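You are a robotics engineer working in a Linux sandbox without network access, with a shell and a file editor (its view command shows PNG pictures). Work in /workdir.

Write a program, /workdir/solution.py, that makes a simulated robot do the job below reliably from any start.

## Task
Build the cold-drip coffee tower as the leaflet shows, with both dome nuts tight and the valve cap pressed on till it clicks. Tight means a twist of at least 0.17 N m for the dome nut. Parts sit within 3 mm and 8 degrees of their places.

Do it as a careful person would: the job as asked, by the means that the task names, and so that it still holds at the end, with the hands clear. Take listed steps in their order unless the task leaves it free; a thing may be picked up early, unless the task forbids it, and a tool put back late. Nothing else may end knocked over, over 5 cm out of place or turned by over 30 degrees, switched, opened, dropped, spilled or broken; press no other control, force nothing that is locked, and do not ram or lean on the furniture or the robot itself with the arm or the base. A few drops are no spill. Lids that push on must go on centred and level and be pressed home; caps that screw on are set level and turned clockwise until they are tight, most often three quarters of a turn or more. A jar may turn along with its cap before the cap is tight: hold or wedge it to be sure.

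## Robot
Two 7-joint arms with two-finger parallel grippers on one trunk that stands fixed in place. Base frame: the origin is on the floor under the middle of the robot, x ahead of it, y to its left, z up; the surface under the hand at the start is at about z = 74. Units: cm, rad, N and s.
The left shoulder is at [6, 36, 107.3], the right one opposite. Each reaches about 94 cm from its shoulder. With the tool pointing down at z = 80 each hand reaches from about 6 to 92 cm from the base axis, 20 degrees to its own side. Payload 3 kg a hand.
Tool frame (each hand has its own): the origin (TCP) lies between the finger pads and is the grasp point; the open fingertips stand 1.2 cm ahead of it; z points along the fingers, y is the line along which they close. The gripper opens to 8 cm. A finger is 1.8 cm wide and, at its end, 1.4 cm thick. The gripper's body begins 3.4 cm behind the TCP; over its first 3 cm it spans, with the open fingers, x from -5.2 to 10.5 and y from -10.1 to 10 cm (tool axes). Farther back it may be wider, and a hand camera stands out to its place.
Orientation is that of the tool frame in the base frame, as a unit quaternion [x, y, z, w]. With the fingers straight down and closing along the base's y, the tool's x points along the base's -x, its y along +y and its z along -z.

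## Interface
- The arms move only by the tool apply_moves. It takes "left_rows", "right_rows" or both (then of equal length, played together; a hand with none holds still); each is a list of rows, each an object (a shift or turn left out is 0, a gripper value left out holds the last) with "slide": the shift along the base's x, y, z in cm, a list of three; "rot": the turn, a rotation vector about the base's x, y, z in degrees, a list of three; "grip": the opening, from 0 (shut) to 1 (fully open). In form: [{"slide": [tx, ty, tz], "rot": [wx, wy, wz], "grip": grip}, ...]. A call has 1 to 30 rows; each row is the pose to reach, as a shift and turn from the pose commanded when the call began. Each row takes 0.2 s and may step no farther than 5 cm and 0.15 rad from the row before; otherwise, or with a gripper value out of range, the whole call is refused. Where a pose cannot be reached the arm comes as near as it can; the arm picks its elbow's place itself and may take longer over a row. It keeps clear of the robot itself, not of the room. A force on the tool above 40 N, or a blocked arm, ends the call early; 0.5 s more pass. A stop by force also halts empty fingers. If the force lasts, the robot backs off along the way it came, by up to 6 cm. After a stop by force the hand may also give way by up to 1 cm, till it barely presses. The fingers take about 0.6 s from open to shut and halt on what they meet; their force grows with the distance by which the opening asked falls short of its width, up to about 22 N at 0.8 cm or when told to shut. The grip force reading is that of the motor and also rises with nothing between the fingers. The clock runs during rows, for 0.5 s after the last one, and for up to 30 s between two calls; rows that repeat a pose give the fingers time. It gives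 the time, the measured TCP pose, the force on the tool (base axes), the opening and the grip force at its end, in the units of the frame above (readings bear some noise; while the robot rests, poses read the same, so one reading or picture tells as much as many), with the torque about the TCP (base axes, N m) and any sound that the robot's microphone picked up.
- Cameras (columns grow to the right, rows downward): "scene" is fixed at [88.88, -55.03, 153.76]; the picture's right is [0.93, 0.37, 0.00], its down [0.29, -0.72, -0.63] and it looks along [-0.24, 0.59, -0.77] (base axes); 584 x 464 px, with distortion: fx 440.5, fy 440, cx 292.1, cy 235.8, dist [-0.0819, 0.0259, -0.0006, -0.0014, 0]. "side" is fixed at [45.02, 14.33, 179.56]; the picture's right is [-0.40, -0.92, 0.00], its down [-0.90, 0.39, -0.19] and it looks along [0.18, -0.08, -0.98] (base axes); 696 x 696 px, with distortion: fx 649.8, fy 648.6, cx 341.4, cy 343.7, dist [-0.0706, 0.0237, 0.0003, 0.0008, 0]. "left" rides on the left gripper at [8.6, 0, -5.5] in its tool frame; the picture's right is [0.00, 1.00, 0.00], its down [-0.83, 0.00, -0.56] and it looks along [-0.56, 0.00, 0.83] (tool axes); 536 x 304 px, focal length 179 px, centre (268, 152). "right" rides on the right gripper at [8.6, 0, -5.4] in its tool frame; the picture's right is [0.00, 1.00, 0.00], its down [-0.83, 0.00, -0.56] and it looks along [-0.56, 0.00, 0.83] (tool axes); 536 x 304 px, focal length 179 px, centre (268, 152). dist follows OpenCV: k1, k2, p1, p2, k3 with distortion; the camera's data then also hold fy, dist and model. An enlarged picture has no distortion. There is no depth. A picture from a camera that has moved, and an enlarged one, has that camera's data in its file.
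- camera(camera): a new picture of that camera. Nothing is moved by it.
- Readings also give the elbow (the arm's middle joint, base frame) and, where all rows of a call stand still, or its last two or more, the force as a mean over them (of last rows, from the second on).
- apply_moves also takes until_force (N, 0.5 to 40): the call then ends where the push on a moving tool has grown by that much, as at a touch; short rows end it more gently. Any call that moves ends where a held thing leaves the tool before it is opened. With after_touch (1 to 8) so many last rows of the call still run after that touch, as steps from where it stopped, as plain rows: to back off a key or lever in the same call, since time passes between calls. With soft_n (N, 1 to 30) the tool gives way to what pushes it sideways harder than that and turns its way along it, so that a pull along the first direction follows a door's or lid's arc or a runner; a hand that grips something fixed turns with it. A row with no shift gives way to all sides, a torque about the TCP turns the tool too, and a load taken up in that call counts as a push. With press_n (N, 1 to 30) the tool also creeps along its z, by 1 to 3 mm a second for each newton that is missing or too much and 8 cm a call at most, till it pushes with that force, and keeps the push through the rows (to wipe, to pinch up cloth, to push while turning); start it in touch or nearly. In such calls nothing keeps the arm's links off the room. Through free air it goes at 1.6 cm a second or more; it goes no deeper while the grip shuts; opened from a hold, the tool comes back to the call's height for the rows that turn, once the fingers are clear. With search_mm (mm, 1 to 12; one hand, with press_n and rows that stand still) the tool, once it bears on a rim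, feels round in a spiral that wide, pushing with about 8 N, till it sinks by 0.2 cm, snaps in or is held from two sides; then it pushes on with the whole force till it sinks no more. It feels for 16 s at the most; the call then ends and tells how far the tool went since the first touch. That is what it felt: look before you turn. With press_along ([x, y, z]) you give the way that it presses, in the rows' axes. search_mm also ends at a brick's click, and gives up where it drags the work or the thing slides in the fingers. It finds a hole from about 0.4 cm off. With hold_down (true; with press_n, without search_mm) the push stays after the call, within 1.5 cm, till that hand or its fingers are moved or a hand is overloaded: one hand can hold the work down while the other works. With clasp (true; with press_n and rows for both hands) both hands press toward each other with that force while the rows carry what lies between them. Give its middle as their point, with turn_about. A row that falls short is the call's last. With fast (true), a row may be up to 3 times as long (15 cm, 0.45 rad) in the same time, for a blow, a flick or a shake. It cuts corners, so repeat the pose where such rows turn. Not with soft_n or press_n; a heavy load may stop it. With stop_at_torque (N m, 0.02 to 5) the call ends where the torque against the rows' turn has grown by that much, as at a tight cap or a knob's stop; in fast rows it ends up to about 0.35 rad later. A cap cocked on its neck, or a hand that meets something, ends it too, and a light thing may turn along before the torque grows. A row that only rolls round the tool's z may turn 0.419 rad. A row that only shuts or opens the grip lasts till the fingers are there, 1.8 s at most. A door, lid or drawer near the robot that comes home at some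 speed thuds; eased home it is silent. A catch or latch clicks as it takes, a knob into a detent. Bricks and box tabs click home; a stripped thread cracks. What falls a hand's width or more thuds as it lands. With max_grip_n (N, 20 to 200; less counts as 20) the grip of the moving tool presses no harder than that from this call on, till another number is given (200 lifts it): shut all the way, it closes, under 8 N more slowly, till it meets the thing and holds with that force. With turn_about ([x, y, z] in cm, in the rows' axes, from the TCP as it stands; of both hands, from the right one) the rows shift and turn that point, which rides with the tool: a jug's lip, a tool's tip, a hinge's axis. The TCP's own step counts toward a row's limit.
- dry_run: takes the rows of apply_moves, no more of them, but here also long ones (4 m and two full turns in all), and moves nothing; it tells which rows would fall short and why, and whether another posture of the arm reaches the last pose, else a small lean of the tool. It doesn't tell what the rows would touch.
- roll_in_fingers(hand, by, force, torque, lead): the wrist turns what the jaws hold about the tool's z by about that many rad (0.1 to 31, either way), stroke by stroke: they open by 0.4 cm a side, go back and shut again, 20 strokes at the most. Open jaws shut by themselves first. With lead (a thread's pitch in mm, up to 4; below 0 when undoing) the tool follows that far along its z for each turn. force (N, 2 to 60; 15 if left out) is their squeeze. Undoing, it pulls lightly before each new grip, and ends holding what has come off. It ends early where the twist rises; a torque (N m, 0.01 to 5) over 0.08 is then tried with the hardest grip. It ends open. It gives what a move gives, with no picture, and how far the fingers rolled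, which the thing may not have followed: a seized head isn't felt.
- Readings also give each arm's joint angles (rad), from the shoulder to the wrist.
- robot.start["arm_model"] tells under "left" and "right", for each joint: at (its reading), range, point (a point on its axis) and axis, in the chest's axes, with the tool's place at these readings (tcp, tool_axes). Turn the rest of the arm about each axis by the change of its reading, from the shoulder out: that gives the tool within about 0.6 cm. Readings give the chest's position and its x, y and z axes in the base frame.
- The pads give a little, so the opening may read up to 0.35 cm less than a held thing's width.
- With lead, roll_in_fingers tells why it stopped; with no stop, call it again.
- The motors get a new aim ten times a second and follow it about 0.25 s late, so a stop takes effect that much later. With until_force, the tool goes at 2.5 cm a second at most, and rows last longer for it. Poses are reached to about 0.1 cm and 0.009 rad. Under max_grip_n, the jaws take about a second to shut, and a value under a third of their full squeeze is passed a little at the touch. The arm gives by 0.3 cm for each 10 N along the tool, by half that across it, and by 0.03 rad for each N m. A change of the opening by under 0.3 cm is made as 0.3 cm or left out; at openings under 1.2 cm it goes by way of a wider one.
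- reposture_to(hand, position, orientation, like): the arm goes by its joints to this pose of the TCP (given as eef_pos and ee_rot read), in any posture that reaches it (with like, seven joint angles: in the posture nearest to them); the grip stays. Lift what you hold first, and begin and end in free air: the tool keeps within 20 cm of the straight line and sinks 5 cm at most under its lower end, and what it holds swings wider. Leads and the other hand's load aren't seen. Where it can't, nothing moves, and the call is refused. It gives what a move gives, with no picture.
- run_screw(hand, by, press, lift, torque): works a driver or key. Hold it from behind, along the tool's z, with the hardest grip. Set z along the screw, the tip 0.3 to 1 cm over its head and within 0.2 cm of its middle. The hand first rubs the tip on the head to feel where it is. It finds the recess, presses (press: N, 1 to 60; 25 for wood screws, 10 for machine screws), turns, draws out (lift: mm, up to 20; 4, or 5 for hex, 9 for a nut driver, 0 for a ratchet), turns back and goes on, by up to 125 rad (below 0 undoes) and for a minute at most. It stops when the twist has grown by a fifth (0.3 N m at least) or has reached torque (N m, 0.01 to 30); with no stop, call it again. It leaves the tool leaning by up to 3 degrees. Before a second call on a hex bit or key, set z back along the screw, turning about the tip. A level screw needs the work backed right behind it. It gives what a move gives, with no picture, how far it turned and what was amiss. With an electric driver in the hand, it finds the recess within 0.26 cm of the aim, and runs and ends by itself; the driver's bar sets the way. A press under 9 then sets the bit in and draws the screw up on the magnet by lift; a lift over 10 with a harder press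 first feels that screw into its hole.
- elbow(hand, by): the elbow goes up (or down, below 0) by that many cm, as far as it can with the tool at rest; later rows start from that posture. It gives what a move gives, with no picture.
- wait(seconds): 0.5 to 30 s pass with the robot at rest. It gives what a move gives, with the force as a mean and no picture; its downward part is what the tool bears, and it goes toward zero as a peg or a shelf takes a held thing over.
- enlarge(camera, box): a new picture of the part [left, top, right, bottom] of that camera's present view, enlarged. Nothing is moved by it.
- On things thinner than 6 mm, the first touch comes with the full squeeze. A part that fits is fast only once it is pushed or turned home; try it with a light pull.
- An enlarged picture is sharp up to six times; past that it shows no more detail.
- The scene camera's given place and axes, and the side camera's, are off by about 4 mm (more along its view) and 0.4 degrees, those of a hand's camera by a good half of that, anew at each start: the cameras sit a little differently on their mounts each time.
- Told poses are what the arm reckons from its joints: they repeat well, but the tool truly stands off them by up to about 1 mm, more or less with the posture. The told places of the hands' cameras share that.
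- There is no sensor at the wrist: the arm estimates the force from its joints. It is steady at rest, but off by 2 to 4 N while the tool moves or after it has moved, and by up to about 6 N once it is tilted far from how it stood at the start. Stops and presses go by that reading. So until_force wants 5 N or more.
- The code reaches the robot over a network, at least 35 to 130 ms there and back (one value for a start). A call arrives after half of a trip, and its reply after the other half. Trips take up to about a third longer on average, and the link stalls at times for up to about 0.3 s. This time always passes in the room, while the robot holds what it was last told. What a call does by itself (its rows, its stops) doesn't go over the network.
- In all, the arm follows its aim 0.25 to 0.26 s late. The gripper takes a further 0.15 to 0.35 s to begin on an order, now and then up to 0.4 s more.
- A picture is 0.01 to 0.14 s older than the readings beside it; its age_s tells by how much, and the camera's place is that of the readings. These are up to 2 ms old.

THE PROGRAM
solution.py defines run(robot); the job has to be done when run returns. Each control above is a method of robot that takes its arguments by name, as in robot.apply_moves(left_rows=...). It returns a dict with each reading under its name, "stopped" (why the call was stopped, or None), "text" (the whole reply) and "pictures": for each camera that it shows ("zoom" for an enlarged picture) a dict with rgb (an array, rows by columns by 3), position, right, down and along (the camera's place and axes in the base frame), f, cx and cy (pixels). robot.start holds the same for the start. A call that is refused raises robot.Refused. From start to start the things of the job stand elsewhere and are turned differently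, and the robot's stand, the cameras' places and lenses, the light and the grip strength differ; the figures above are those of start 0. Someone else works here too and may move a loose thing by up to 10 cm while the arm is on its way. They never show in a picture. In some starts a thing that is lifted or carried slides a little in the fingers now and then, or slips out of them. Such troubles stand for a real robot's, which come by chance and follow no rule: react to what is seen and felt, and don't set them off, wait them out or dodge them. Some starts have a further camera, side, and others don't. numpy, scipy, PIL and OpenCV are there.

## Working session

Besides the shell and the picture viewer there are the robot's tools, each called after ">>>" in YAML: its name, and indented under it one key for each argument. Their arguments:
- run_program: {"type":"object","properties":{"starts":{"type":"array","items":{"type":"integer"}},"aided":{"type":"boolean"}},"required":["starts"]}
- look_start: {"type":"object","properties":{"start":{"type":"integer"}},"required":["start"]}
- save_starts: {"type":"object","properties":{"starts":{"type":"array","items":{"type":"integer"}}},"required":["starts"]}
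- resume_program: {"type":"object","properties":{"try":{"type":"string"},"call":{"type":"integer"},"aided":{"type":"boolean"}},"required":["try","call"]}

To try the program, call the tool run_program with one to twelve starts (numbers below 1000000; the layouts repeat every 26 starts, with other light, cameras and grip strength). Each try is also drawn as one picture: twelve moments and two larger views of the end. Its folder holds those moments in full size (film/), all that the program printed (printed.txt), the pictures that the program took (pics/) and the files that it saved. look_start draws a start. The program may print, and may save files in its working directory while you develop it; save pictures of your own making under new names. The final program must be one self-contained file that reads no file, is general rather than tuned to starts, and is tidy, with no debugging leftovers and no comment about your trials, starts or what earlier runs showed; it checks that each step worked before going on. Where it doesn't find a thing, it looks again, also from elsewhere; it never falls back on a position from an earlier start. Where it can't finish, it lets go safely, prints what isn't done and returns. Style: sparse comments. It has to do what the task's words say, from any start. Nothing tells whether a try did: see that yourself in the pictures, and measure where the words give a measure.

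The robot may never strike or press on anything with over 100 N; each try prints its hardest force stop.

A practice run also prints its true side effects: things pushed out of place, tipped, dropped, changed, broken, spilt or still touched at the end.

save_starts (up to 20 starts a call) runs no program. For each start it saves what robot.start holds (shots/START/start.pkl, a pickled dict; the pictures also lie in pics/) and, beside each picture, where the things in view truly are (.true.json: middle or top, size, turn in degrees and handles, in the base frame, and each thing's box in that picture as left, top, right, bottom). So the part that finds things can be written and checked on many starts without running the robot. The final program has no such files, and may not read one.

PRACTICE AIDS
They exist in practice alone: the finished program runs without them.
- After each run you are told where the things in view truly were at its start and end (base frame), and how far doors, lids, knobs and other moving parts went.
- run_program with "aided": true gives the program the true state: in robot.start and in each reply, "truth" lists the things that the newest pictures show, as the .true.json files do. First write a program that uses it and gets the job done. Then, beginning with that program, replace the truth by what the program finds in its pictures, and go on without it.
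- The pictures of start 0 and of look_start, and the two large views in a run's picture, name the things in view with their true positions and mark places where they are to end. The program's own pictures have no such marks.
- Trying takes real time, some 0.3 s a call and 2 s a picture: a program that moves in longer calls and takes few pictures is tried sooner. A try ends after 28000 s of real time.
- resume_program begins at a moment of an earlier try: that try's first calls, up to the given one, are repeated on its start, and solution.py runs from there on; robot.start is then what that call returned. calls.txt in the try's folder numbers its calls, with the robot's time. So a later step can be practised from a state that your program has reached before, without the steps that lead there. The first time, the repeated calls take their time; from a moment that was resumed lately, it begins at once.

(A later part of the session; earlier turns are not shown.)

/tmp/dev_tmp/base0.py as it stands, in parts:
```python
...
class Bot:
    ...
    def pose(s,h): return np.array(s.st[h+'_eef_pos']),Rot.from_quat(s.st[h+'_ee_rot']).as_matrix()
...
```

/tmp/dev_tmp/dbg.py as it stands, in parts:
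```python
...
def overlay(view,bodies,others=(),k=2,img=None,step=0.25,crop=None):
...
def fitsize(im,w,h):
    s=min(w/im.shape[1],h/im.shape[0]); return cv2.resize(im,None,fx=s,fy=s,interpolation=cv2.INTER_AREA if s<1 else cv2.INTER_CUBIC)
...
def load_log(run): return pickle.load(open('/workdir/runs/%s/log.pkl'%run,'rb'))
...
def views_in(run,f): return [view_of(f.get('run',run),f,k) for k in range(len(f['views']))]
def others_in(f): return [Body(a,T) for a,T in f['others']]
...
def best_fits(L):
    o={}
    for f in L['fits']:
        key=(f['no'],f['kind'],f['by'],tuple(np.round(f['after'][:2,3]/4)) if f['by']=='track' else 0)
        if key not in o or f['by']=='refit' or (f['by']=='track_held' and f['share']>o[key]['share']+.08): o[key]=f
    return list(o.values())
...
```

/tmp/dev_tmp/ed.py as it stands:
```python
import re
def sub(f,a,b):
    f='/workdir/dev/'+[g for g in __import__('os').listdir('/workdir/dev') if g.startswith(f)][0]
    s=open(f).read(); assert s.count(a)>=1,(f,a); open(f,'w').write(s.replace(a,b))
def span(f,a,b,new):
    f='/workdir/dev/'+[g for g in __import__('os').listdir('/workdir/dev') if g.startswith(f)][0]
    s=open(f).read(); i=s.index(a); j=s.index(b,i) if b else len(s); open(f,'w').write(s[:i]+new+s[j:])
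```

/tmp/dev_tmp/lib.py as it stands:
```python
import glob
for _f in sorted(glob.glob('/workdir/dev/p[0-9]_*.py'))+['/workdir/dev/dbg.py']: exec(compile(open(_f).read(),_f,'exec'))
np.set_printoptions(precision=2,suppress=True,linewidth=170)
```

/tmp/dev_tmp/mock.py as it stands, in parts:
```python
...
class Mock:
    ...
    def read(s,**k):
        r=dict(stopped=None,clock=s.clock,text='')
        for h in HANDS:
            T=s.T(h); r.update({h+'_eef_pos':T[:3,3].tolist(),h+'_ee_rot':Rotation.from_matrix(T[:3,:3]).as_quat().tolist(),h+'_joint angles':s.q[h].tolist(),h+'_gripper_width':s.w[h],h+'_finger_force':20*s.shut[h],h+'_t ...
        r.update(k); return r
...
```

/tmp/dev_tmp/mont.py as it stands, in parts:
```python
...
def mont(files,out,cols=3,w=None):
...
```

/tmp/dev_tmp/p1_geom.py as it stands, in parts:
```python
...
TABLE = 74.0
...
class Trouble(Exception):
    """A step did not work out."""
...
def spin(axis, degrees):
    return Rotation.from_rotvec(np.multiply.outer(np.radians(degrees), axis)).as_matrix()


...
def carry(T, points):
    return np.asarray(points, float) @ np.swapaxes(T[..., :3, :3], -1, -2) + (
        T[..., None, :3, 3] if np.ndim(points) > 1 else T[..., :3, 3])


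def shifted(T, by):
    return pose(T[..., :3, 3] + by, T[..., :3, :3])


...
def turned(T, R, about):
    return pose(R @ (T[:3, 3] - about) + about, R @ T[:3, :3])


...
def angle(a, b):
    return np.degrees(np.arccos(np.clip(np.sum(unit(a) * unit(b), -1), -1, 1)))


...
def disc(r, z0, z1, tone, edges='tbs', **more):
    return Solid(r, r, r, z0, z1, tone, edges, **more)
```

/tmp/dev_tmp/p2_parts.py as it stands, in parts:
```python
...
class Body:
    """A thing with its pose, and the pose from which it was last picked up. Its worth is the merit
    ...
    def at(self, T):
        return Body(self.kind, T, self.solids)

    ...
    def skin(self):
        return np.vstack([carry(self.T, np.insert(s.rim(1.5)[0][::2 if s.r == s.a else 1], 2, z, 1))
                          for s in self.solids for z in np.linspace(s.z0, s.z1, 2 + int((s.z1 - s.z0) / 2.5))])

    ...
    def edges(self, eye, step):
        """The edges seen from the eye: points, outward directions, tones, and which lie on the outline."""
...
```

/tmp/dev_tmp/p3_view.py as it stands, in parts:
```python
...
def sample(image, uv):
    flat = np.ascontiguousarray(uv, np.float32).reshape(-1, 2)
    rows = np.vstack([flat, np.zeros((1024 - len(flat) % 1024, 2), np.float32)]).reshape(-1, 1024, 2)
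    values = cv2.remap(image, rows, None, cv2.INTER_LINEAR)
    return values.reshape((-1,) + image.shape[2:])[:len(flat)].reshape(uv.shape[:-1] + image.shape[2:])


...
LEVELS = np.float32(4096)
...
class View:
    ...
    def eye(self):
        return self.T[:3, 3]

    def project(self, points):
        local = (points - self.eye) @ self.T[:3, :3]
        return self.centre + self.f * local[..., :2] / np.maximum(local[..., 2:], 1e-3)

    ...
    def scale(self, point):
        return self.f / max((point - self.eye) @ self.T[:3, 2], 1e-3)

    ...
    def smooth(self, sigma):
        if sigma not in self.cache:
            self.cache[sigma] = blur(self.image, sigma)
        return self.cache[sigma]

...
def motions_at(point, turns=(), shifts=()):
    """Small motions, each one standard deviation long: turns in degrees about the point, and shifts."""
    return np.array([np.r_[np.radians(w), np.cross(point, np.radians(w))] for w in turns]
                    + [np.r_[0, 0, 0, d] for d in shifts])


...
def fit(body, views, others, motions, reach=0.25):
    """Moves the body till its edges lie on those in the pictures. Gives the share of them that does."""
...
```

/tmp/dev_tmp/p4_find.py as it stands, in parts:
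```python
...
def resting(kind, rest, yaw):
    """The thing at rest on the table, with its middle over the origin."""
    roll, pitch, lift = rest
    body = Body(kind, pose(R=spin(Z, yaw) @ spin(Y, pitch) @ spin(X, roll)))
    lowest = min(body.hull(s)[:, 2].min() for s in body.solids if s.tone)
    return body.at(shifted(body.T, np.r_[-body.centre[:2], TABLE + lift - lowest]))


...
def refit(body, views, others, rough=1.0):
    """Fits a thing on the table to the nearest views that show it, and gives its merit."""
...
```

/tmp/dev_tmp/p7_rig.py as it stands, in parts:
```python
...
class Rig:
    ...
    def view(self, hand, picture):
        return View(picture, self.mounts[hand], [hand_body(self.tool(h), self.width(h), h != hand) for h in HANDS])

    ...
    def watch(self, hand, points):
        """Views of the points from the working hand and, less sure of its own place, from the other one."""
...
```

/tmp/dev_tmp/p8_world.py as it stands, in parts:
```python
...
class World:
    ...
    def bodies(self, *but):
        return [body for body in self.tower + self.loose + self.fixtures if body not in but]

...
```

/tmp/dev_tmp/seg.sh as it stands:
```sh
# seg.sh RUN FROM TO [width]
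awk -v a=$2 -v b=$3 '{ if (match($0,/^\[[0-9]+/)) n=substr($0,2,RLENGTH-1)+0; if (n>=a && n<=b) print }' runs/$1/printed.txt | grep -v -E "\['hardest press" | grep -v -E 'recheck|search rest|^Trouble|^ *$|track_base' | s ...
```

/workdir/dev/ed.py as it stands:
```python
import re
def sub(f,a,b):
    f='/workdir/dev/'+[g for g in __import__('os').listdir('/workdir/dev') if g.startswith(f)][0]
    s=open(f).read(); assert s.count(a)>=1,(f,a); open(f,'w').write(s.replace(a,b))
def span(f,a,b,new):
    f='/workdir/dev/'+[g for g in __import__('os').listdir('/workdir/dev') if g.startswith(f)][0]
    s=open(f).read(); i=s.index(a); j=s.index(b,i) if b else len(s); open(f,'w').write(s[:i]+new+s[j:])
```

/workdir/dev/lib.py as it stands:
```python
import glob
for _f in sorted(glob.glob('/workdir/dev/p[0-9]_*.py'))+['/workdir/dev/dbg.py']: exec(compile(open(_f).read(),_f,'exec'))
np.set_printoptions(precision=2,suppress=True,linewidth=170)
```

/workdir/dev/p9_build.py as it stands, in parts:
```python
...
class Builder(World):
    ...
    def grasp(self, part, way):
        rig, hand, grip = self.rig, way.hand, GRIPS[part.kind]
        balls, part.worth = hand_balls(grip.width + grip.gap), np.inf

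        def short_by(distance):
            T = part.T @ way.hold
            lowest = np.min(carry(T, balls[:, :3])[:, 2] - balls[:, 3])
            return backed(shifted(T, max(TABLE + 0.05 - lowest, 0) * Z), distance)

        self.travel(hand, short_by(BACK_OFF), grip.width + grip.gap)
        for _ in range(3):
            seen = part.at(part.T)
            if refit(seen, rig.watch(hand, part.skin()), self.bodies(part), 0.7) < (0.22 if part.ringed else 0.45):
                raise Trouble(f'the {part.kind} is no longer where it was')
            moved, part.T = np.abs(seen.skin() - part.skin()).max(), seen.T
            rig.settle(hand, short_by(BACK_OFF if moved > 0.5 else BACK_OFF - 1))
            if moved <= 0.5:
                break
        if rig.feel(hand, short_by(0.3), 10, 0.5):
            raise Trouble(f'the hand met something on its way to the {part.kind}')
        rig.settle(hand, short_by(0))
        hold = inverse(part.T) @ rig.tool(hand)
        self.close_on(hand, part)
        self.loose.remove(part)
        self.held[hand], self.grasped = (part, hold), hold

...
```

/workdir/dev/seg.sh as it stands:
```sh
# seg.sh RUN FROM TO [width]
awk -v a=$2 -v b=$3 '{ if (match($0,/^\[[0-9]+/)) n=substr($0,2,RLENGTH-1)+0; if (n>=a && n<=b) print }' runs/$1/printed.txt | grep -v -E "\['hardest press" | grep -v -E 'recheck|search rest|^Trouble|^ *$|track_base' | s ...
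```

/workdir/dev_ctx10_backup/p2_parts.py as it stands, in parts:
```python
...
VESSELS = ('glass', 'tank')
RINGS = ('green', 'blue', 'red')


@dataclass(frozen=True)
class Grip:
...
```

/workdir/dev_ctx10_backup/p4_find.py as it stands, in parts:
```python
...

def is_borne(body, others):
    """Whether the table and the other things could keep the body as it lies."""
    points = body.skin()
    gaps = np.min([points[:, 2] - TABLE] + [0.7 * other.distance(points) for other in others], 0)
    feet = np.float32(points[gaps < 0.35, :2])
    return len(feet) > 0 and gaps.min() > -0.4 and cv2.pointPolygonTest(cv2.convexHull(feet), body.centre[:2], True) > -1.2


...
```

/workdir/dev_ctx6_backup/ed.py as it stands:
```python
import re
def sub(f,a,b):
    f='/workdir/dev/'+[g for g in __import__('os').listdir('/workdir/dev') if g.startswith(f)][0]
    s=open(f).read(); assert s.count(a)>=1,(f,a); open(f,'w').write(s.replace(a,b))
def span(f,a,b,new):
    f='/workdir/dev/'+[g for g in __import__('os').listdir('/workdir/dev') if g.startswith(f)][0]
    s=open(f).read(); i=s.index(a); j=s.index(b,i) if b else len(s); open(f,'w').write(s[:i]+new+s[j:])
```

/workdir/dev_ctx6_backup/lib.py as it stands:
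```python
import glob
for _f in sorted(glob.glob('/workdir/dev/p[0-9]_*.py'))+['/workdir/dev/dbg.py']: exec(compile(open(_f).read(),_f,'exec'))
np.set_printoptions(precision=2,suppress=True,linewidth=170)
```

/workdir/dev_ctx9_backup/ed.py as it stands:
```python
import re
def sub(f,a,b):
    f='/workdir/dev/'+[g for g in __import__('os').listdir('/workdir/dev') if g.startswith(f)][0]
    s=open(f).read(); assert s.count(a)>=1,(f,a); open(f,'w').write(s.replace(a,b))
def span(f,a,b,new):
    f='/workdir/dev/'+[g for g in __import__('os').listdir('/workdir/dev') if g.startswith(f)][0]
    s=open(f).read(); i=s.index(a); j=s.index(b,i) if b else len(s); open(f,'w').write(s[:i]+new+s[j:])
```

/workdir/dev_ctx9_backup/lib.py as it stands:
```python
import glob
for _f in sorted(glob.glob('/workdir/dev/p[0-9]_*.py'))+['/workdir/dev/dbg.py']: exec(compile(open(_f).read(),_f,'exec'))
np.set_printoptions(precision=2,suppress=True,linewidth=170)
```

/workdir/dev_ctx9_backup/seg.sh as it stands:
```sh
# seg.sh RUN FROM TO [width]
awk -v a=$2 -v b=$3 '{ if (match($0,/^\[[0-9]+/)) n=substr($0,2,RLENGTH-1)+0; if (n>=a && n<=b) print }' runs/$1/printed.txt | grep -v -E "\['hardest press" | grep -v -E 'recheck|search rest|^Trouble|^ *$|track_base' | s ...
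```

```bash
cd /workdir && for s in 0 2 13 15; do echo == $s; grep -E "PASS|closed|UPSET|upset|TROUBLE|FOUND|BUG|apply_moves" runs/032_start$s/printed.txt | cut -c1-190 | sed 's/  */ /g; s/, /,/g'; done | head -120
```

```text
== 0
[97 156s] PASS nut left [52. 14.9 90. ] cost 4.0 [ 0. 0. -0.06] 179
[115 182s] closed 2.45 [-1.2,-3.3,-4.2] [4.0,-4.4,0.0]
[139 216s] UPSET nut [57.08 8.02 74.9 ] 1.5115215223353413
[182 296s] PASS cap left [52. 14.9 90. ] cost 5.0 [ 0. 0. -0.1] 179
[196 318s] closed 2.38 [-0.9,-2.3,-3.7] [2.9,-2.5,-1.7]
[217 351s] UPSET cap [54.9 -2.12 74.9 ] 1.3971443535823935
[259 434s] PASS lid left [52. 14.8 90. ] cost 5.5 [0. 0. 0.27] 179
[272 460s] closed 5.69 [0.7,-3.0,-3.1] [2.7,-5.0,-2.1]
[293 495s] UPSET lid [59.81 14.82 74.8 ] 1.3038992983260291
[305 509s] PASS funnel left [52. 14.81 90. ] cost 5.3 [0. 0. 0.29] 179
[318 530s] closed 5.11 [-1.1,-2.0,-3.3] [3.8,-3.4,-1.5]
[338 560s] UPSET funnel [49.94 7.05 74.81] 1.5026891999521612
[352 577s] PASS sieve left [52. 14.73 90. ] cost 8.9 [ 0. 0. -0.1] 134
[365 596s] closed 5.44 [-0.6,-2.4,-4.3] [0.3,-5.0,-1.9]
[392 635s] UPSET sieve [60.04 27.02 74.73] 1.4223854331908634
[442 662s] FOUND nut [57.01 8.01 74.86] 0 1.2143473424955025
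[442 662s] FOUND cap [54.92 -2. 74.9 ] 0 1.3724885250057097
[442 662s] FOUND lid [59.86 15.02 74.8 ] 0 1.116937984524642
[442 662s] FOUND funnel [49.97 7.06 74.81] 0 1.244750036290044
[442 662s] FOUND sieve [59.93 27.11 74.73] 179 1.2142557142891763
== 2
[90 156s] TROUBLE ('the nut is not in the fingers',) run>_flips>_upset>pick>grasp>close_on
[107 182s] PASS cap left [ 62. -13.1 90. ] cost 4.1 [ 0. 0. -0.1] 164
[120 203s] closed 2.43 [-0.4,1.3,0.5] [1.9,0.6,0.4]
[140 232s] UPSET cap [52.82 -6.11 74.9 ] 1.335722017220058
[182 313s] PASS lid left [ 62. -13.2 90. ] cost 5.1 [0. 0. 0.27] 179
[201 340s] closed 5.66 [-2.8,2.1,0.1] [3.0,-0.6,-0.6]
[223 372s] UPSET lid [49. 1.89 74.8 ] 1.3375960427420563
[241 393s] PASS funnel left [ 62. -13.19 90. ] cost 4.9 [0. 0. 0.29] 179
[260 420s] closed 5.13 [-3.0,2.9,0.2] [4.7,0.3,-1.2]
[278 449s] UPSET funnel [57.99 9.94 74.81] 1.4946452184338126
[295 469s] PASS sieve left [ 62. -13.27 90. ] cost 5.3 [0. 0. 0.13] 179
[312 495s] closed 5.4 [-2.6,3.3,-0.6] [3.5,-0.9,-0.4]
[333 530s] UPSET sieve [50.74 11.03 74.73] 1.260476853685627
[383 557s] FOUND cap [52.78 -5.99 74.9 ] 0 1.2467004890179856
[383 557s] FOUND lid [48.76 1.96 74.8 ] 0 0.9077232319623028
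[383 557s] FOUND funnel [57.87 10.08 74.81] 179 1.121507710022283
[383 557s] FOUND sieve [50.69 11.16 74.73] 0 0.8932681400349314
== 13
[104 175s] PASS nut right [ 62. -14.9 90. ] cost 4.1 [ 0. 0. -0.06] 179
[124 204s] closed 2.42 [-2.1,0.3,-2.7] [1.9,-2.7,-4.3]
[144 235s] UPSET nut [51.08 -0.98 74.9 ] 1.5111798083287802
[187 301s] PASS cap right [ 62. -14.9 90. ] cost 4.7 [ 0. 0. -0.1] 164
[200 321s] closed 2.42 [-0.2,-0.1,0.4] [-1.5,-1.4,-3.1]
[222 358s] UPSET cap [60.06 12.08 74.9 ] 1.3226383970821538
[266 432s] PASS lid left [62. 14.8 90. ] cost 7.9 [0. 0. 0.27] 179
[281 454s] closed 5.64 [-0.3,0.5,-5.6] [-1.8,-2.9,-2.7]
[303 490s] UPSET lid [64.72 16.9 74.8 ] 1.3558000498432456
[317 508s] PASS funnel left [62. 14.81 90. ] cost 5.0 [0. 0. 0.29] 179
[331 532s] closed 5.02 [0.2,2.0,-2.7] [0.0,-2.6,-4.1]
[355 567s] UPSET funnel [54. 14.87 74.81] 1.5315153299128101
[370 586s] PASS sieve right [ 62. -14.73 90. ] cost 7.8 [ 0. 0. -0.1] 134
[384 607s] closed 5.36 [-3.3,0.8,-0.9] [2.5,-3.1,-4.1]
[402 635s] UPSET sieve [ 74.96 -14.09 74.73] 1.4970501691656035
[452 663s] FOUND nut [51.05 -0.98 74.86] 0 0.8927694416161291
[452 663s] FOUND cap [60.05 12.11 74.9 ] 0 1.2752841619734756
[452 663s] FOUND lid [64.77 17.13 74.8 ] 0 1.0469751506522784
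[452 663s] FOUND funnel [54. 15.11 74.81] 179 1.1898584376180716
[452 663s] FOUND sieve [ 74.77 -14.15 74.73] 0 1.1577255123084875
== 15
[95 162s] PASS nut left [62. 14.9 90. ] cost 6.9 [ 0. 0. -0.36] 149
[109 183s] closed 2.37 [0.1,-2.8,-4.2] [1.3,-4.0,-0.3]
[128 211s] UPSET nut [ 58.97 -10.89 74.9 ] 1.3894677230671548
[165 280s] PASS cap left [62. 14.9 90. ] cost 7.6 [ 0. 0. -0.4] 149
[179 300s] closed 2.37 [-1.9,-1.9,-4.8] [2.4,-4.2,0.7]
[198 332s] UPSET cap [ 50.84 -20.11 74.9 ] 0.7842896892898713
[235 406s] PASS lid left [62. 14.8 90. ] cost 6.0 [0. 0. 0.27] 179
[249 427s] closed 5.66 [-2.5,-5.4,-4.1] [2.9,-2.6,0.8]
[273 460s] UPSET lid [59.03 1.97 74.8 ] 1.3899448334711875
[286 475s] PASS funnel left [62. 14.81 90. ] cost 5.3 [0. 0. 0.29] 179
[295 492s] closed 5.07 [-0.6,-2.9,-3.6] [2.1,-4.1,1.9]
[316 524s] UPSET funnel [52.35 20.08 74.81] 1.5286483690420458
[334 547s] PASS sieve right [ 62. -14.73 90. ] cost 5.2 [0. 0. 0.13] 179
[351 575s] closed 5.4 [-2.4,-3.6,-1.7] [4.1,-4.1,-1.4]
[371 603s] UPSET sieve [54.09 7.95 74.73] 1.3161688847275241
[421 627s] FOUND nut [ 59.07 -11.03 74.86] 0 1.1065951677862298
[421 627s] FOUND cap [ 50.67 -20.04 74.9 ] 0 1.2334570837185503
[421 627s] FOUND lid [59.05 1.89 74.8 ] 0 1.1545332827348629
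[421 627s] FOUND funnel [52.39 20.21 74.81] 0 1.1908494138478034
[421 627s] FOUND sieve [54.1 8. 74.73] 179 1.1739806797188366
```

```bash
cd /workdir && export OMP_NUM_THREADS=1 OPENBLAS_NUM_THREADS=1 && sh dev/seg.sh 032_start2 74 92 220; cat > /tmp/a.py <<'E'
exec(open('/workdir/dev/lib.py').read())
ims=[]
for s in (0,2,13,15):
    run='032_start%d'%s; L=load_log(run)
    F=[f for f in best_fits(L) if f['by']=='refit' and f['after'][2,2]<-.5]
    for kind,ns in (('nut',(0,)),('cap',(0,1,3)),('lid',(0,)),('funnel',(0,)),('sieve',(0,))):
        G=[f for f in F if f['kind']==kind]
        for n in ns:
            if n>=len(G): ims.append(np.zeros((10,10,3),np.uint8)); continue
            f=G[n]; v=views_in(run,f)[0]
            im=fitsize(overlay(v,[Body(kind,f['after'])],others_in(f),k=2,crop=25,step=.5),235,220); ims.append(im)
mont(ims,'/workdir/v/a.png',7)
E
python3 /tmp/a.py
```

```text
[81] calibrated n 11 q 0.50 [-0.36 -0.09 -0.26] [-0.07 0.06 -0.35] [67.99 -3.39 76.02]
[81] search base [(1.24,[67.9,-3.3,76.0],0)]
[81] search full rack [(0.95,[73.6,-28.7,81.4],0),(0.6,[74.2,-24.0,81.4],0)]
[81] search leaflet [(1.26,[91.5,4.6,86.9],60),(0.57,[86.7,-22.3,86.9],60)]
[81] search shelf [(0.93,[59.5,-27.3,75.8],0),(0.93,[59.5,-27.3,75.8],0)]
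[81] search shelf [(0.91,[49.0,-28.2,75.8],2),(0.91,[49.0,-28.2,75.8],2)]
[81] search holder [(0.78,[69.8,22.0,75.7],0),(0.44,[69.8,19.2,75.7],0)]
[81] search tank [(0.98,[43.9,16.4,78.8],0),(0.98,[43.9,16.4,78.8],0)]
[81] search glass [(0.94,[70.7,36.1,78.2],0),(0.94,[70.7,36.1,78.2],0)]
[81] search flask [(0.9,[58.8,22.1,77.8],0),(0.2,[91.2,-51.3,77.8],0)]
[81] search lid [(0.71,[46.1,0.5,74.8],0),(0.28,[56.6,9.4,74.8],0)]
[81] search lid fallen [(0.76,[46.1,0.5,74.8],0),(0.73,[46.2,0.5,74.8],0)]
[81] search funnel [(1.22,[56.6,9.1,74.8],0),(0.85,[49.8,26.4,74.8],0)]
[81] search sieve [(0.93,[49.7,26.3,74.7],0),(0.37,[41.9,-13.3,74.7],0)]
[81] search filter [(1.2,[42.5,-13.3,76.2],0),(0.23,[52.7,-3.6,76.2],0)]
[81] search cap [(1.25,[53.5,-4.2,74.9],0),(0.42,[81.6,-55.5,74.9],0)]
[81] search nut [(1.29,[41.0,-38.4,74.9],0),(1.24,[53.3,-13.0,74.9],0)]
[81] search nut [(1.24,[53.3,-13.0,74.9],0),(0.6,[58.8,41.2,74.9],0)]
[81] pick nut [40.97 -38.38 74.86] tilt 0 right cost 2.3 lean 0/0 hold [0. 0. 1.62] to [40.97 -38.38 73.96]
[84] refit nut v2 merit 1.44 share 0.74 moved [0.05 0.02 0. ] 
[86] feel 10 met False left [-0.01 -0.05 -0.06] F [0.6,-0.9,-0.6]
[90] TROUBLE ('the nut is not in the fingers',) run>_flips>_upset>pick>grasp>close_on
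```

View /workdir/v/a.png

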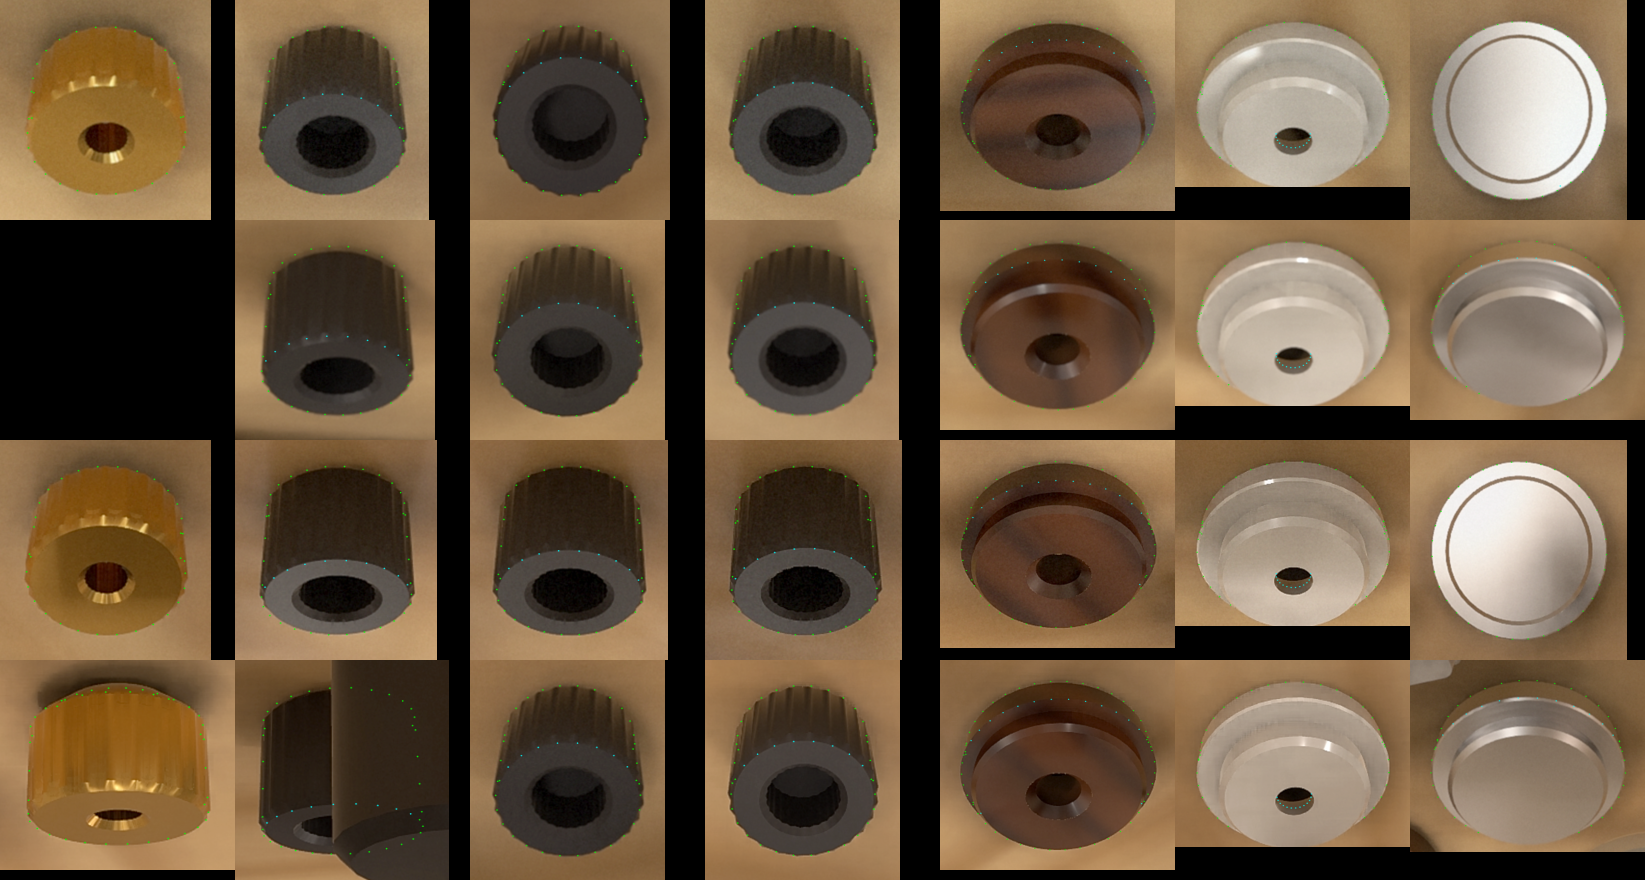

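```bash
cd /workdir && export OMP_NUM_THREADS=1 OPENBLAS_NUM_THREADS=1 && grep -E "search nut|recheck nut" runs/032_start2/printed.txt | tail -3 | cut -c1-200; cat > dev/t24.py <<'E'
"""which-way-up test on logged close-ups"""
exec(open('/workdir/dev/lib.py').read())
KINDS=('nut','cap','lid','funnel','sieve')
def cases():
    for run in sorted(os.path.basename(r) for r in glob.glob('/workdir/runs/0*') if os.path.exists(r+'/log.pkl') and int(os.path.basename(r)[:3])>=22):
        try: L=load_log(run)
        except Exception: continue
        for f in best_fits(L):
            if f['by']=='refit' and f['kind'] in KINDS and f['share']>.35 and abs(f['after'][2,2])>.9 and f['after'][2,3]<77 and f['views'][0][0]:
                flipped=f['after'][2,2]<0 or (run.startswith('031') and f['no']>840)
                try: V=views_in(run,f)
                except Exception: continue
                if V[0].scale(f['after'][:3,3])>15: yield run,f,V,flipped
if __name__=='__main__':
  R={'nut':(.28,.32,.36,.44),'cap':(.56,.6,.64,.72),'lid':(2.28,2.34,2.4,2.5),'funnel':(1.68,1.75,1.82,1.92),'sieve':(1.96,2.02,2.08,2.18)}; out=[]
  for run,f,V,flipped in cases():
    b=Body(f['kind'],f['after']); up=b.at(shifted(resting(b.kind,(0,0,0),0).T,b.centre*(1,1,0)))
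    refit(up,V,others_in(f),.7); S=[]
    for r in R[b.kind]:
        ring=Body('ring',pose(up.centre*(1,1,0)+(TABLE+b.height)*Z),(disc(r,-.1,0,'','t'),))
        S.append(fit(ring,V[:1],others_in(f),motions_at(ring.centre,shifts=[.2*X,.2*Y]),.3))
    out.append((b.kind,flipped,S,run,f['no']))
  pickle.dump(out,open('/workdir/v/t24.pkl','wb'))
  for k in KINDS:
    P,N=(np.array([o[2] for o in out if o[0]==k and o[1]==fl]) for fl in (True,False))
    print(k,R[k],len(P),len(N)); print('  pos min',P.min(0),'q10',np.quantile(P,.1,axis=0),'med',np.median(P,0)); print('  neg max',N.max(0),'q90',np.quantile(N,.9,axis=0),'med',np.median(N,0))
E
time python3 dev/t24.py
```

```text
[383 557s]     recheck nut merit 1.20 moved [-0.05  0.04  0.  ]
[383 557s]     search nut  [(1.23, [42.7, -32.3, 74.9], 0), (0.59, [58.8, 41.2, 74.9], 0)]
[383 557s]     search nut fallen [(1.31, [42.7, -32.1, 75.4], 39), (1.31, [42.6, -32.3, 74.9], 0)]
nut (0.28, 0.32, 0.36, 0.44) 17 109
  pos min [0.17 0.23 0.3  0.3 ] q10 [0.2  0.24 0.33 0.31] med [0.39 0.35 0.37 0.38]
  neg max [0.69 0.65 0.68 0.51] q90 [0.46 0.48 0.49 0.44] med [0.28 0.29 0.31 0.34]
cap (0.56, 0.6, 0.64, 0.72) 20 47
  pos min [0.35 0.31 0.36 0.42] q10 [0.44 0.8  0.52 0.46] med [0.54 0.92 0.63 0.69]
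  neg max [0.25 0.23 0.23 0.26] q90 [0.16 0.16 0.17 0.17] med [0.08 0.08 0.09 0.09]
lid (2.28, 2.34, 2.4, 2.5) 4 59
  pos min [0.4  0.45 0.41 0.51] q10 [0.4  0.54 0.43 0.52] med [0.43 0.76 0.49 0.59]
  neg max [0.26 0.3  0.32 0.36] q90 [0.23 0.26 0.28 0.3 ] med [0.17 0.22 0.24 0.26]
funnel (1.68, 1.75, 1.82, 1.92) 4 48
  pos min [0.3  0.36 0.49 0.51] q10 [0.3  0.36 0.51 0.51] med [0.31 0.37 0.58 0.55]
  neg max [0.19 0.27 0.19 0.24] q90 [0.15 0.21 0.16 0.2 ] med [0.1  0.11 0.1  0.13]
sieve (1.96, 2.02, 2.08, 2.18) 4 48
  pos min [0.25 0.26 0.4  0.78] q10 [0.26 0.27 0.4  0.79] med [0.29 0.3  0.67 0.83]
  neg max [0.23 0.36 0.48 0.39] q90 [0.2  0.26 0.28 0.29] med [0.13 0.18 0.23 0.26]
real	0m31.737s
user	0m29.238s
sys	0m1.442s
```

```bash
cd /workdir && export OMP_NUM_THREADS=1 OPENBLAS_NUM_THREADS=1 && cat > /tmp/a.py <<'E'
exec(open('/workdir/dev/t24.py').read().split("if __name__")[0])
U={'nut':(1.15,.44),'cap':(.6,),'lid':(2.34,),'funnel':(1.85,.45),'sieve':(2.18,)}; out=[]; ims=[]
for run,f,V,flipped in cases():
    b=Body(f['kind'],f['after']); O=others_in(f); rings=tuple(disc(r,0,.01,'','b') for r in U[b.kind])
    up,dn=(Body(b.kind,shifted(resting(b.kind,(0,p,0),0).T,b.centre*(1,1,0)),b.solids+rings*(p>0)) for p in (0,180))
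    M=motions_at(b.centre,shifts=[.35*X,.35*Y]); S=[]
    for x in (up,dn): fit(x,V[:1],O,M,.5); S.append(fit(x,V[:1],O,M,.2))
    S.append(S[1]-S[0])
    for k in (slice(None),slice(-1,None)):
        ring=Body('ring',dn.T,rings[k]); S.append(fit(ring,V[:1],O,M/7,.1))
    v=V[0]; a=np.radians(np.arange(0,360,15)); C=np.c_[np.cos(a),np.sin(a),0*a]
    g=lambda r,z:sample(v.smooth(1.4),v.project(carry(dn.T,C*r+z*Z)))[:,0]/LEVELS
    S.append(np.median(g(.8,0))-np.median(g(.1,.15)))
    out.append((b.kind,flipped,S,run,f['no']))
    if b.kind=='nut' and flipped and len(ims)<12: ims.append(fitsize(overlay(v,[dn],O,k=2,crop=25,step=.2),260,260))
for k in KINDS:
    P,N=(np.array([o[2] for o in out if o[0]==k and o[1]==fl]) for fl in (True,False))
    print(k,len(P),len(N)); print('  pos min',P.min(0),'q10',np.quantile(P,.1,axis=0),'med',np.median(P,0)); print('  neg max',N.max(0),'q90',np.quantile(N,.9,axis=0),'med',np.median(N,0))
print([(o[3],o[4],np.round(o[2],2)) for o in out if not o[1] and o[2][2]>-.05])
print([(o[3],o[4],np.round(o[2],2)) for o in out if o[1] and o[2][2]<.05])
mont(ims,'/workdir/v/a.png',6)
E
time python3 /tmp/a.py
```

```text
nut 17 109
  pos min [0.45 0.72 0.08 0.74 0.69 0.02] q10 [0.5  0.74 0.11 0.76 0.7  0.39] med [0.56 0.79 0.22 0.83 0.77 1.34]
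  neg max [0.85 0.61 0.06 0.61 0.43 0.57] q90 [ 0.81  0.5  -0.24  0.58  0.31  0.31] med [ 0.77  0.46 -0.31  0.54  0.23 -0.17]
cap 20 47
  pos min [ 0.33  0.3  -0.12  0.24  0.24 -0.1 ] q10 [ 0.54  0.52 -0.07  0.36  0.36  0.41] med [0.59 0.66 0.07 0.91 0.91 0.9 ]
  neg max [ 0.73  0.54 -0.07  0.2   0.2   0.04] q90 [ 0.63  0.5  -0.09  0.16  0.16  0.03] med [ 0.58  0.46 -0.12  0.07  0.07 -0.  ]
lid 4 59
  pos min [0.29 0.47 0.17 0.73 0.73 0.44] q10 [0.3  0.49 0.18 0.74 0.74 0.44] med [0.34 0.56 0.22 0.78 0.78 0.45]
  neg max [ 0.87  0.4  -0.05  0.29  0.29  1.05] q90 [ 0.66  0.37 -0.1   0.25  0.25  0.81] med [ 0.56  0.34 -0.22  0.11  0.11  0.65]
funnel 4 48
  pos min [0.32 0.62 0.29 0.49 0.61 1.56] q10 [0.33 0.63 0.29 0.49 0.63 1.67] med [0.34 0.66 0.31 0.51 0.73 1.95]
  neg max [ 0.84  0.3  -0.45  0.22  0.2   0.45] q90 [ 0.83  0.24 -0.54  0.15  0.15  0.09] med [ 0.81  0.19 -0.6   0.09  0.07  0.04]
sieve 4 48
  pos min [ 0.25  0.56  0.31  0.75  0.75 -0.01] q10 [ 0.25  0.57  0.31  0.75  0.75 -0.  ] med [0.26 0.69 0.42 0.81 0.81 0.02]
  neg max [ 0.77  0.48 -0.12  0.36  0.36  0.27] q90 [ 0.71  0.45 -0.18  0.29  0.29  0.16] med [ 0.66  0.41 -0.26  0.23  0.23 -0.  ]
[('023_start5', 154, array([ 0.27,  0.27, -0.  ,  0.3 ,  0.42,  0.46])), ('024_start55', 1277, array([ 0.55,  0.55,  0.01,  0.38,  0.17, -0.07])), ('024_start55', 1830, array([ 0.52,  0.57,  0.06,  0.48,  0.15, -0.17])), ('024_start55', 1900, array([ 0.54,  0.61,  0.06,  0.48,  0.29, -0.45]))]
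[('032_start0', 219, array([0.64, 0.67, 0.03, 0.74, 0.74, 0.35])), ('032_start0', 233, array([0.59, 0.62, 0.03, 0.94, 0.94, 0.84])), ('032_start13', 220, array([ 0.6 ,  0.54, -0.06,  0.43,  0.43,  1.46])), ('032_start13', 224, array([ 0.61,  0.52, -0.09,  0.31,  0.31,  1.29])), ('032_start13', 238, array([ 0.64,  0.52, -0.12,  0.37,  0.37,  1.31])), ('032_start15', 196, array([ 0.33,  0.3 , -0.03,  0.24,  0.24, -0.1 ])), ('032_start2', 142, array([0.61, 0.64, 0.04, 0.87, 0.87, 0.59])), ('032_start2', 148, array([0.61, 0.65, 0.04, 0.91, 0.91, 0.92]))]
real	0m19.162s
user	0m18.938s
sys	0m0.224s
```

View /workdir/v/a.png

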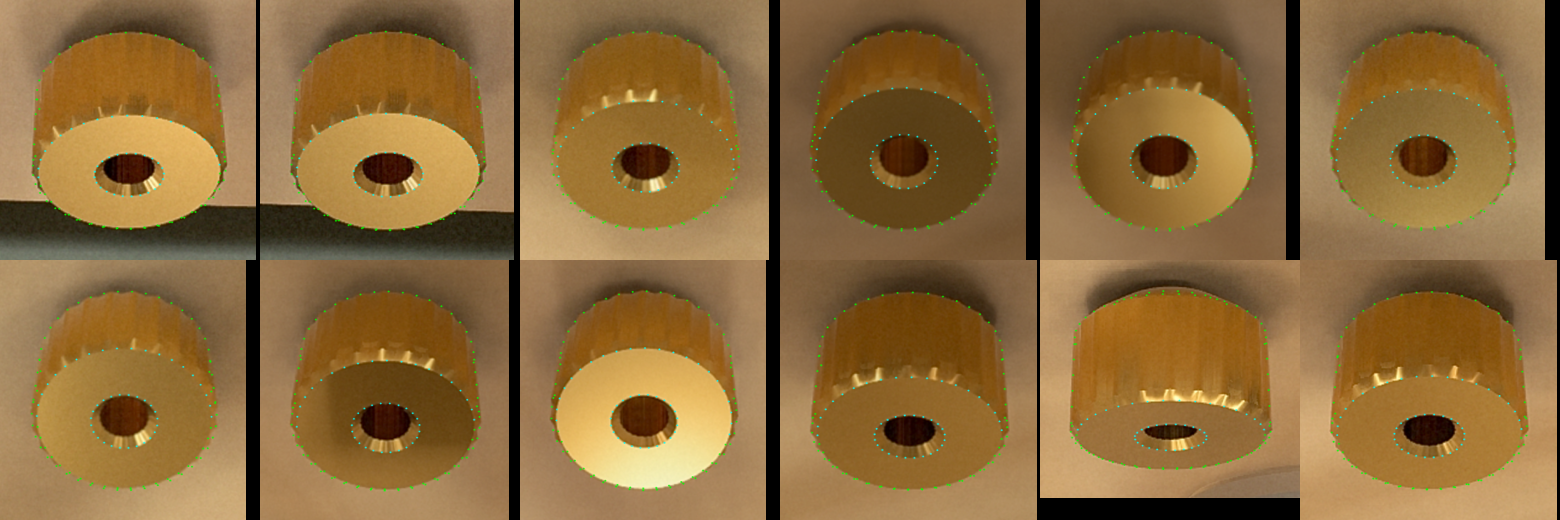

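```bash
cd /workdir && export OMP_NUM_THREADS=1 OPENBLAS_NUM_THREADS=1 && cat > /tmp/e.py <<'E'
exec(open('/workdir/dev/ed.py').read())
sub('p2',"""RINGS = ('green', 'blue', 'red')
""","""RINGS = ('green', 'blue', 'red')
# The flat parts, each with a circle that shows on its underside only: its radius and its depth.
UNDERSIDES = {'nut': (0.44, 0), 'cap': (0.6, 0.1), 'lid': (2.34, 0), 'funnel': (0.45, 0), 'sieve': (2.18, 0)}
""")
sub('p4',"""def is_borne(""","""def right_way_up(body, view, others):
    \"\"\"The pose of a flat part that lies level, turned over if a close view says so: its outline hardly tells.\"\"\"
    poses = [shifted(resting(body.kind, (0, pitch, 0), 0).T, body.centre * (1, 1, 0)) for pitch in (0, 180)]
    flipped, (radius, depth) = body.at(poses[1]), UNDERSIDES[body.kind]
    for reach in (0.5, 0.2):
        fit(flipped, [view], others, motions_at(body.centre, shifts=[0.35 * X, 0.35 * Y]), reach)
    circle = Body('circle', flipped.T, (disc(radius, depth, depth + 0.01, '', 'b'),))
    share = fit(circle, [view], others, motions_at(body.centre, shifts=[0.07 * X, 0.07 * Y]), 0.12)
    if body.T[2, 2] > 0:
        return flipped.T if share > 0.55 else body.T
    return poses[0] if share < 0.4 else body.T


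def is_borne(""")
E
python3 /tmp/e.py; cat > /tmp/a.py <<'E'
exec(open('/workdir/dev/t24.py').read().split("if __name__")[0])
out=[]; _fit=fit
def fit(b,*a):
    global last; last=_fit(b,*a); return last
for run,f,V,flipped in cases():
    b=Body(f['kind'],f['after']); O=others_in(f); up=b.at(shifted(resting(b.kind,(0,0,0),0).T,b.centre*(1,1,0))); refit(up,V,O,.7)
    right_way_up(up,V[0],O); out.append((b.kind,flipped,last,run,f['no']))
for k in KINDS:
    P,N=(np.sort([o[2] for o in out if o[0]==k and o[1]==fl]) for fl in (True,False))
    print(k,len(P),len(N),'pos',P[:6],'neg',N[-6:])
E
python3 /tmp/a.py
```

```text
nut 17 109 pos [0.69 0.69 0.7  0.75 0.75 0.76] neg [0.38 0.38 0.39 0.4  0.4  0.42]
cap 20 47 pos [0.43 0.7  0.83 0.84 0.85 0.86] neg [0.17 0.18 0.18 0.2  0.22 0.23]
lid 4 59 pos [0.74 0.77 0.78 0.81] neg [0.26 0.27 0.28 0.28 0.28 0.29]
funnel 4 48 pos [0.61 0.68 0.78 0.91] neg [0.12 0.14 0.15 0.15 0.16 0.17]
sieve 4 48 pos [0.76 0.77 0.87 0.97] neg [0.29 0.29 0.3  0.33 0.33 0.37]
```

```bash
cd /workdir && export OMP_NUM_THREADS=1 OPENBLAS_NUM_THREADS=1 && cat > /tmp/e.py <<'E'
exec(open('/workdir/dev/ed.py').read())
span('p4',"def right_way_up(","def is_borne(",'''def turned_over(body):
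    return turned(body.T, spin(body.T[:3, 0], 180), body.centre)


def is_mistaken(body, view, others):
    """Whether a close view shows a flat part to lie the other way up than thought: its outline hardly tells."""
    facing, (radius, depth) = angle(body.T[:3, 2], view.eye - body.centre), UNDERSIDES[body.kind]
    below = body.at(body.T if facing > 90 else turned_over(body))
    for reach in (0.5, 0.2):
        fit(below, [view], others, motions_at(body.centre, shifts=[0.35 * X, 0.35 * Y]), reach)
    circle = Body('circle', below.T, (disc(radius, depth, depth + 0.01, '', 'b'),))
    share = fit(circle, [view], others, motions_at(body.centre, shifts=0.07 * np.eye(3)), 0.12)
    in_sight = abs(facing - 90) > 20 and len(view.edges(circle, others, 0.2)[0]) > 8
    return in_sight and (share < 0.45 if facing > 90 else share > 0.55)


''')
sub('p9',"""            seen = part.at(part.T)
            if refit(seen, rig.watch(hand, part.skin()), self.bodies(part), 0.7) < (0.22 if part.ringed else 0.45):
                raise Trouble(f'the {part.kind} is no longer where it was')
""","""            seen, views = part.at(part.T), rig.watch(hand, part.skin())
            if refit(seen, views, self.bodies(part), 0.7) < (0.22 if part.ringed else 0.45):
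                raise Trouble(f'the {part.kind} is no longer where it was')
            if part.kind in UNDERSIDES and is_mistaken(seen, views[0], self.bodies(part)):
                part.T, part.worth = turned_over(seen), 0
                raise Trouble(f'the {part.kind} lies the other way up')
""")
E
python3 /tmp/e.py; cat > /tmp/a.py <<'E'
exec(open('/workdir/dev/t24.py').read().split("if __name__")[0])
out=[]; _fit=fit
def fit(b,*a):
    global last; last=_fit(b,*a); return last
for run,f,V,flipped in cases():
    b=Body(f['kind'],f['after']); O=others_in(f); up=b.at(shifted(resting(b.kind,(0,0,0),0).T,b.centre*(1,1,0))); refit(up,V,O,.7)
    m=is_mistaken(up,V[0],O); out.append((b.kind,flipped,last,run,f['no'],m))
for k in KINDS:
    P,N=(np.sort([o[2] for o in out if o[0]==k and o[1]==fl]) for fl in (True,False))
    print(k,len(P),len(N),'pos',P[:6],'neg',N[-6:])
print([o for o in out if o[1]!=o[5]])
ims=[]
for run in sorted(os.path.basename(r) for r in glob.glob('/workdir/runs/0*') if os.path.exists(r+'/log.pkl') and int(os.path.basename(r)[:3])>=22):
    try: L=load_log(run)
    except Exception: continue
    for f in best_fits(L):
        if f['by']=='refit' and f['kind'] in KINDS and f['share']>.3 and abs(f['after'][2,2])<.9 and f['views'][0][0]:
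            V=views_in(run,f); b=Body(f['kind'],f['after'])
            if V[0].scale(b.centre)<15: continue
            m=is_mistaken(b,V[0],others_in(f)); im=fitsize(overlay(V[0],[b],others_in(f),k=2,crop=25,step=.3),230,230)
            cv2.putText(im,'%s %d %s f%d %.2f'%(run[:3]+run[9:],f['no'],'FLIP'*int(m),angle(b.T[:3,2],V[0].eye-b.centre),last),(2,12),0,.42,(255,255,255),1); ims.append(im)
print(len(ims)); mont(ims[:28],'/workdir/v/a.png',7)
E
python3 /tmp/a.py
```

```text
nut 17 109 pos [0.7  0.7  0.71 0.75 0.76 0.76] neg [0.39 0.39 0.4  0.4  0.41 0.41]
cap 20 47 pos [0.44 0.7  0.83 0.85 0.85 0.87] neg [0.17 0.18 0.18 0.21 0.22 0.23]
lid 4 59 pos [0.76 0.77 0.79 0.82] neg [0.28 0.28 0.29 0.29 0.29 0.3 ]
funnel 4 48 pos [0.62 0.68 0.79 0.91] neg [0.12 0.14 0.14 0.15 0.15 0.16]
sieve 4 48 pos [0.75 0.76 0.92 0.97] neg [0.3  0.3  0.31 0.33 0.33 0.36]
[('cap', np.True_, np.float64(0.43520157188402836), '032_start15', 196, np.False_)]
6
```

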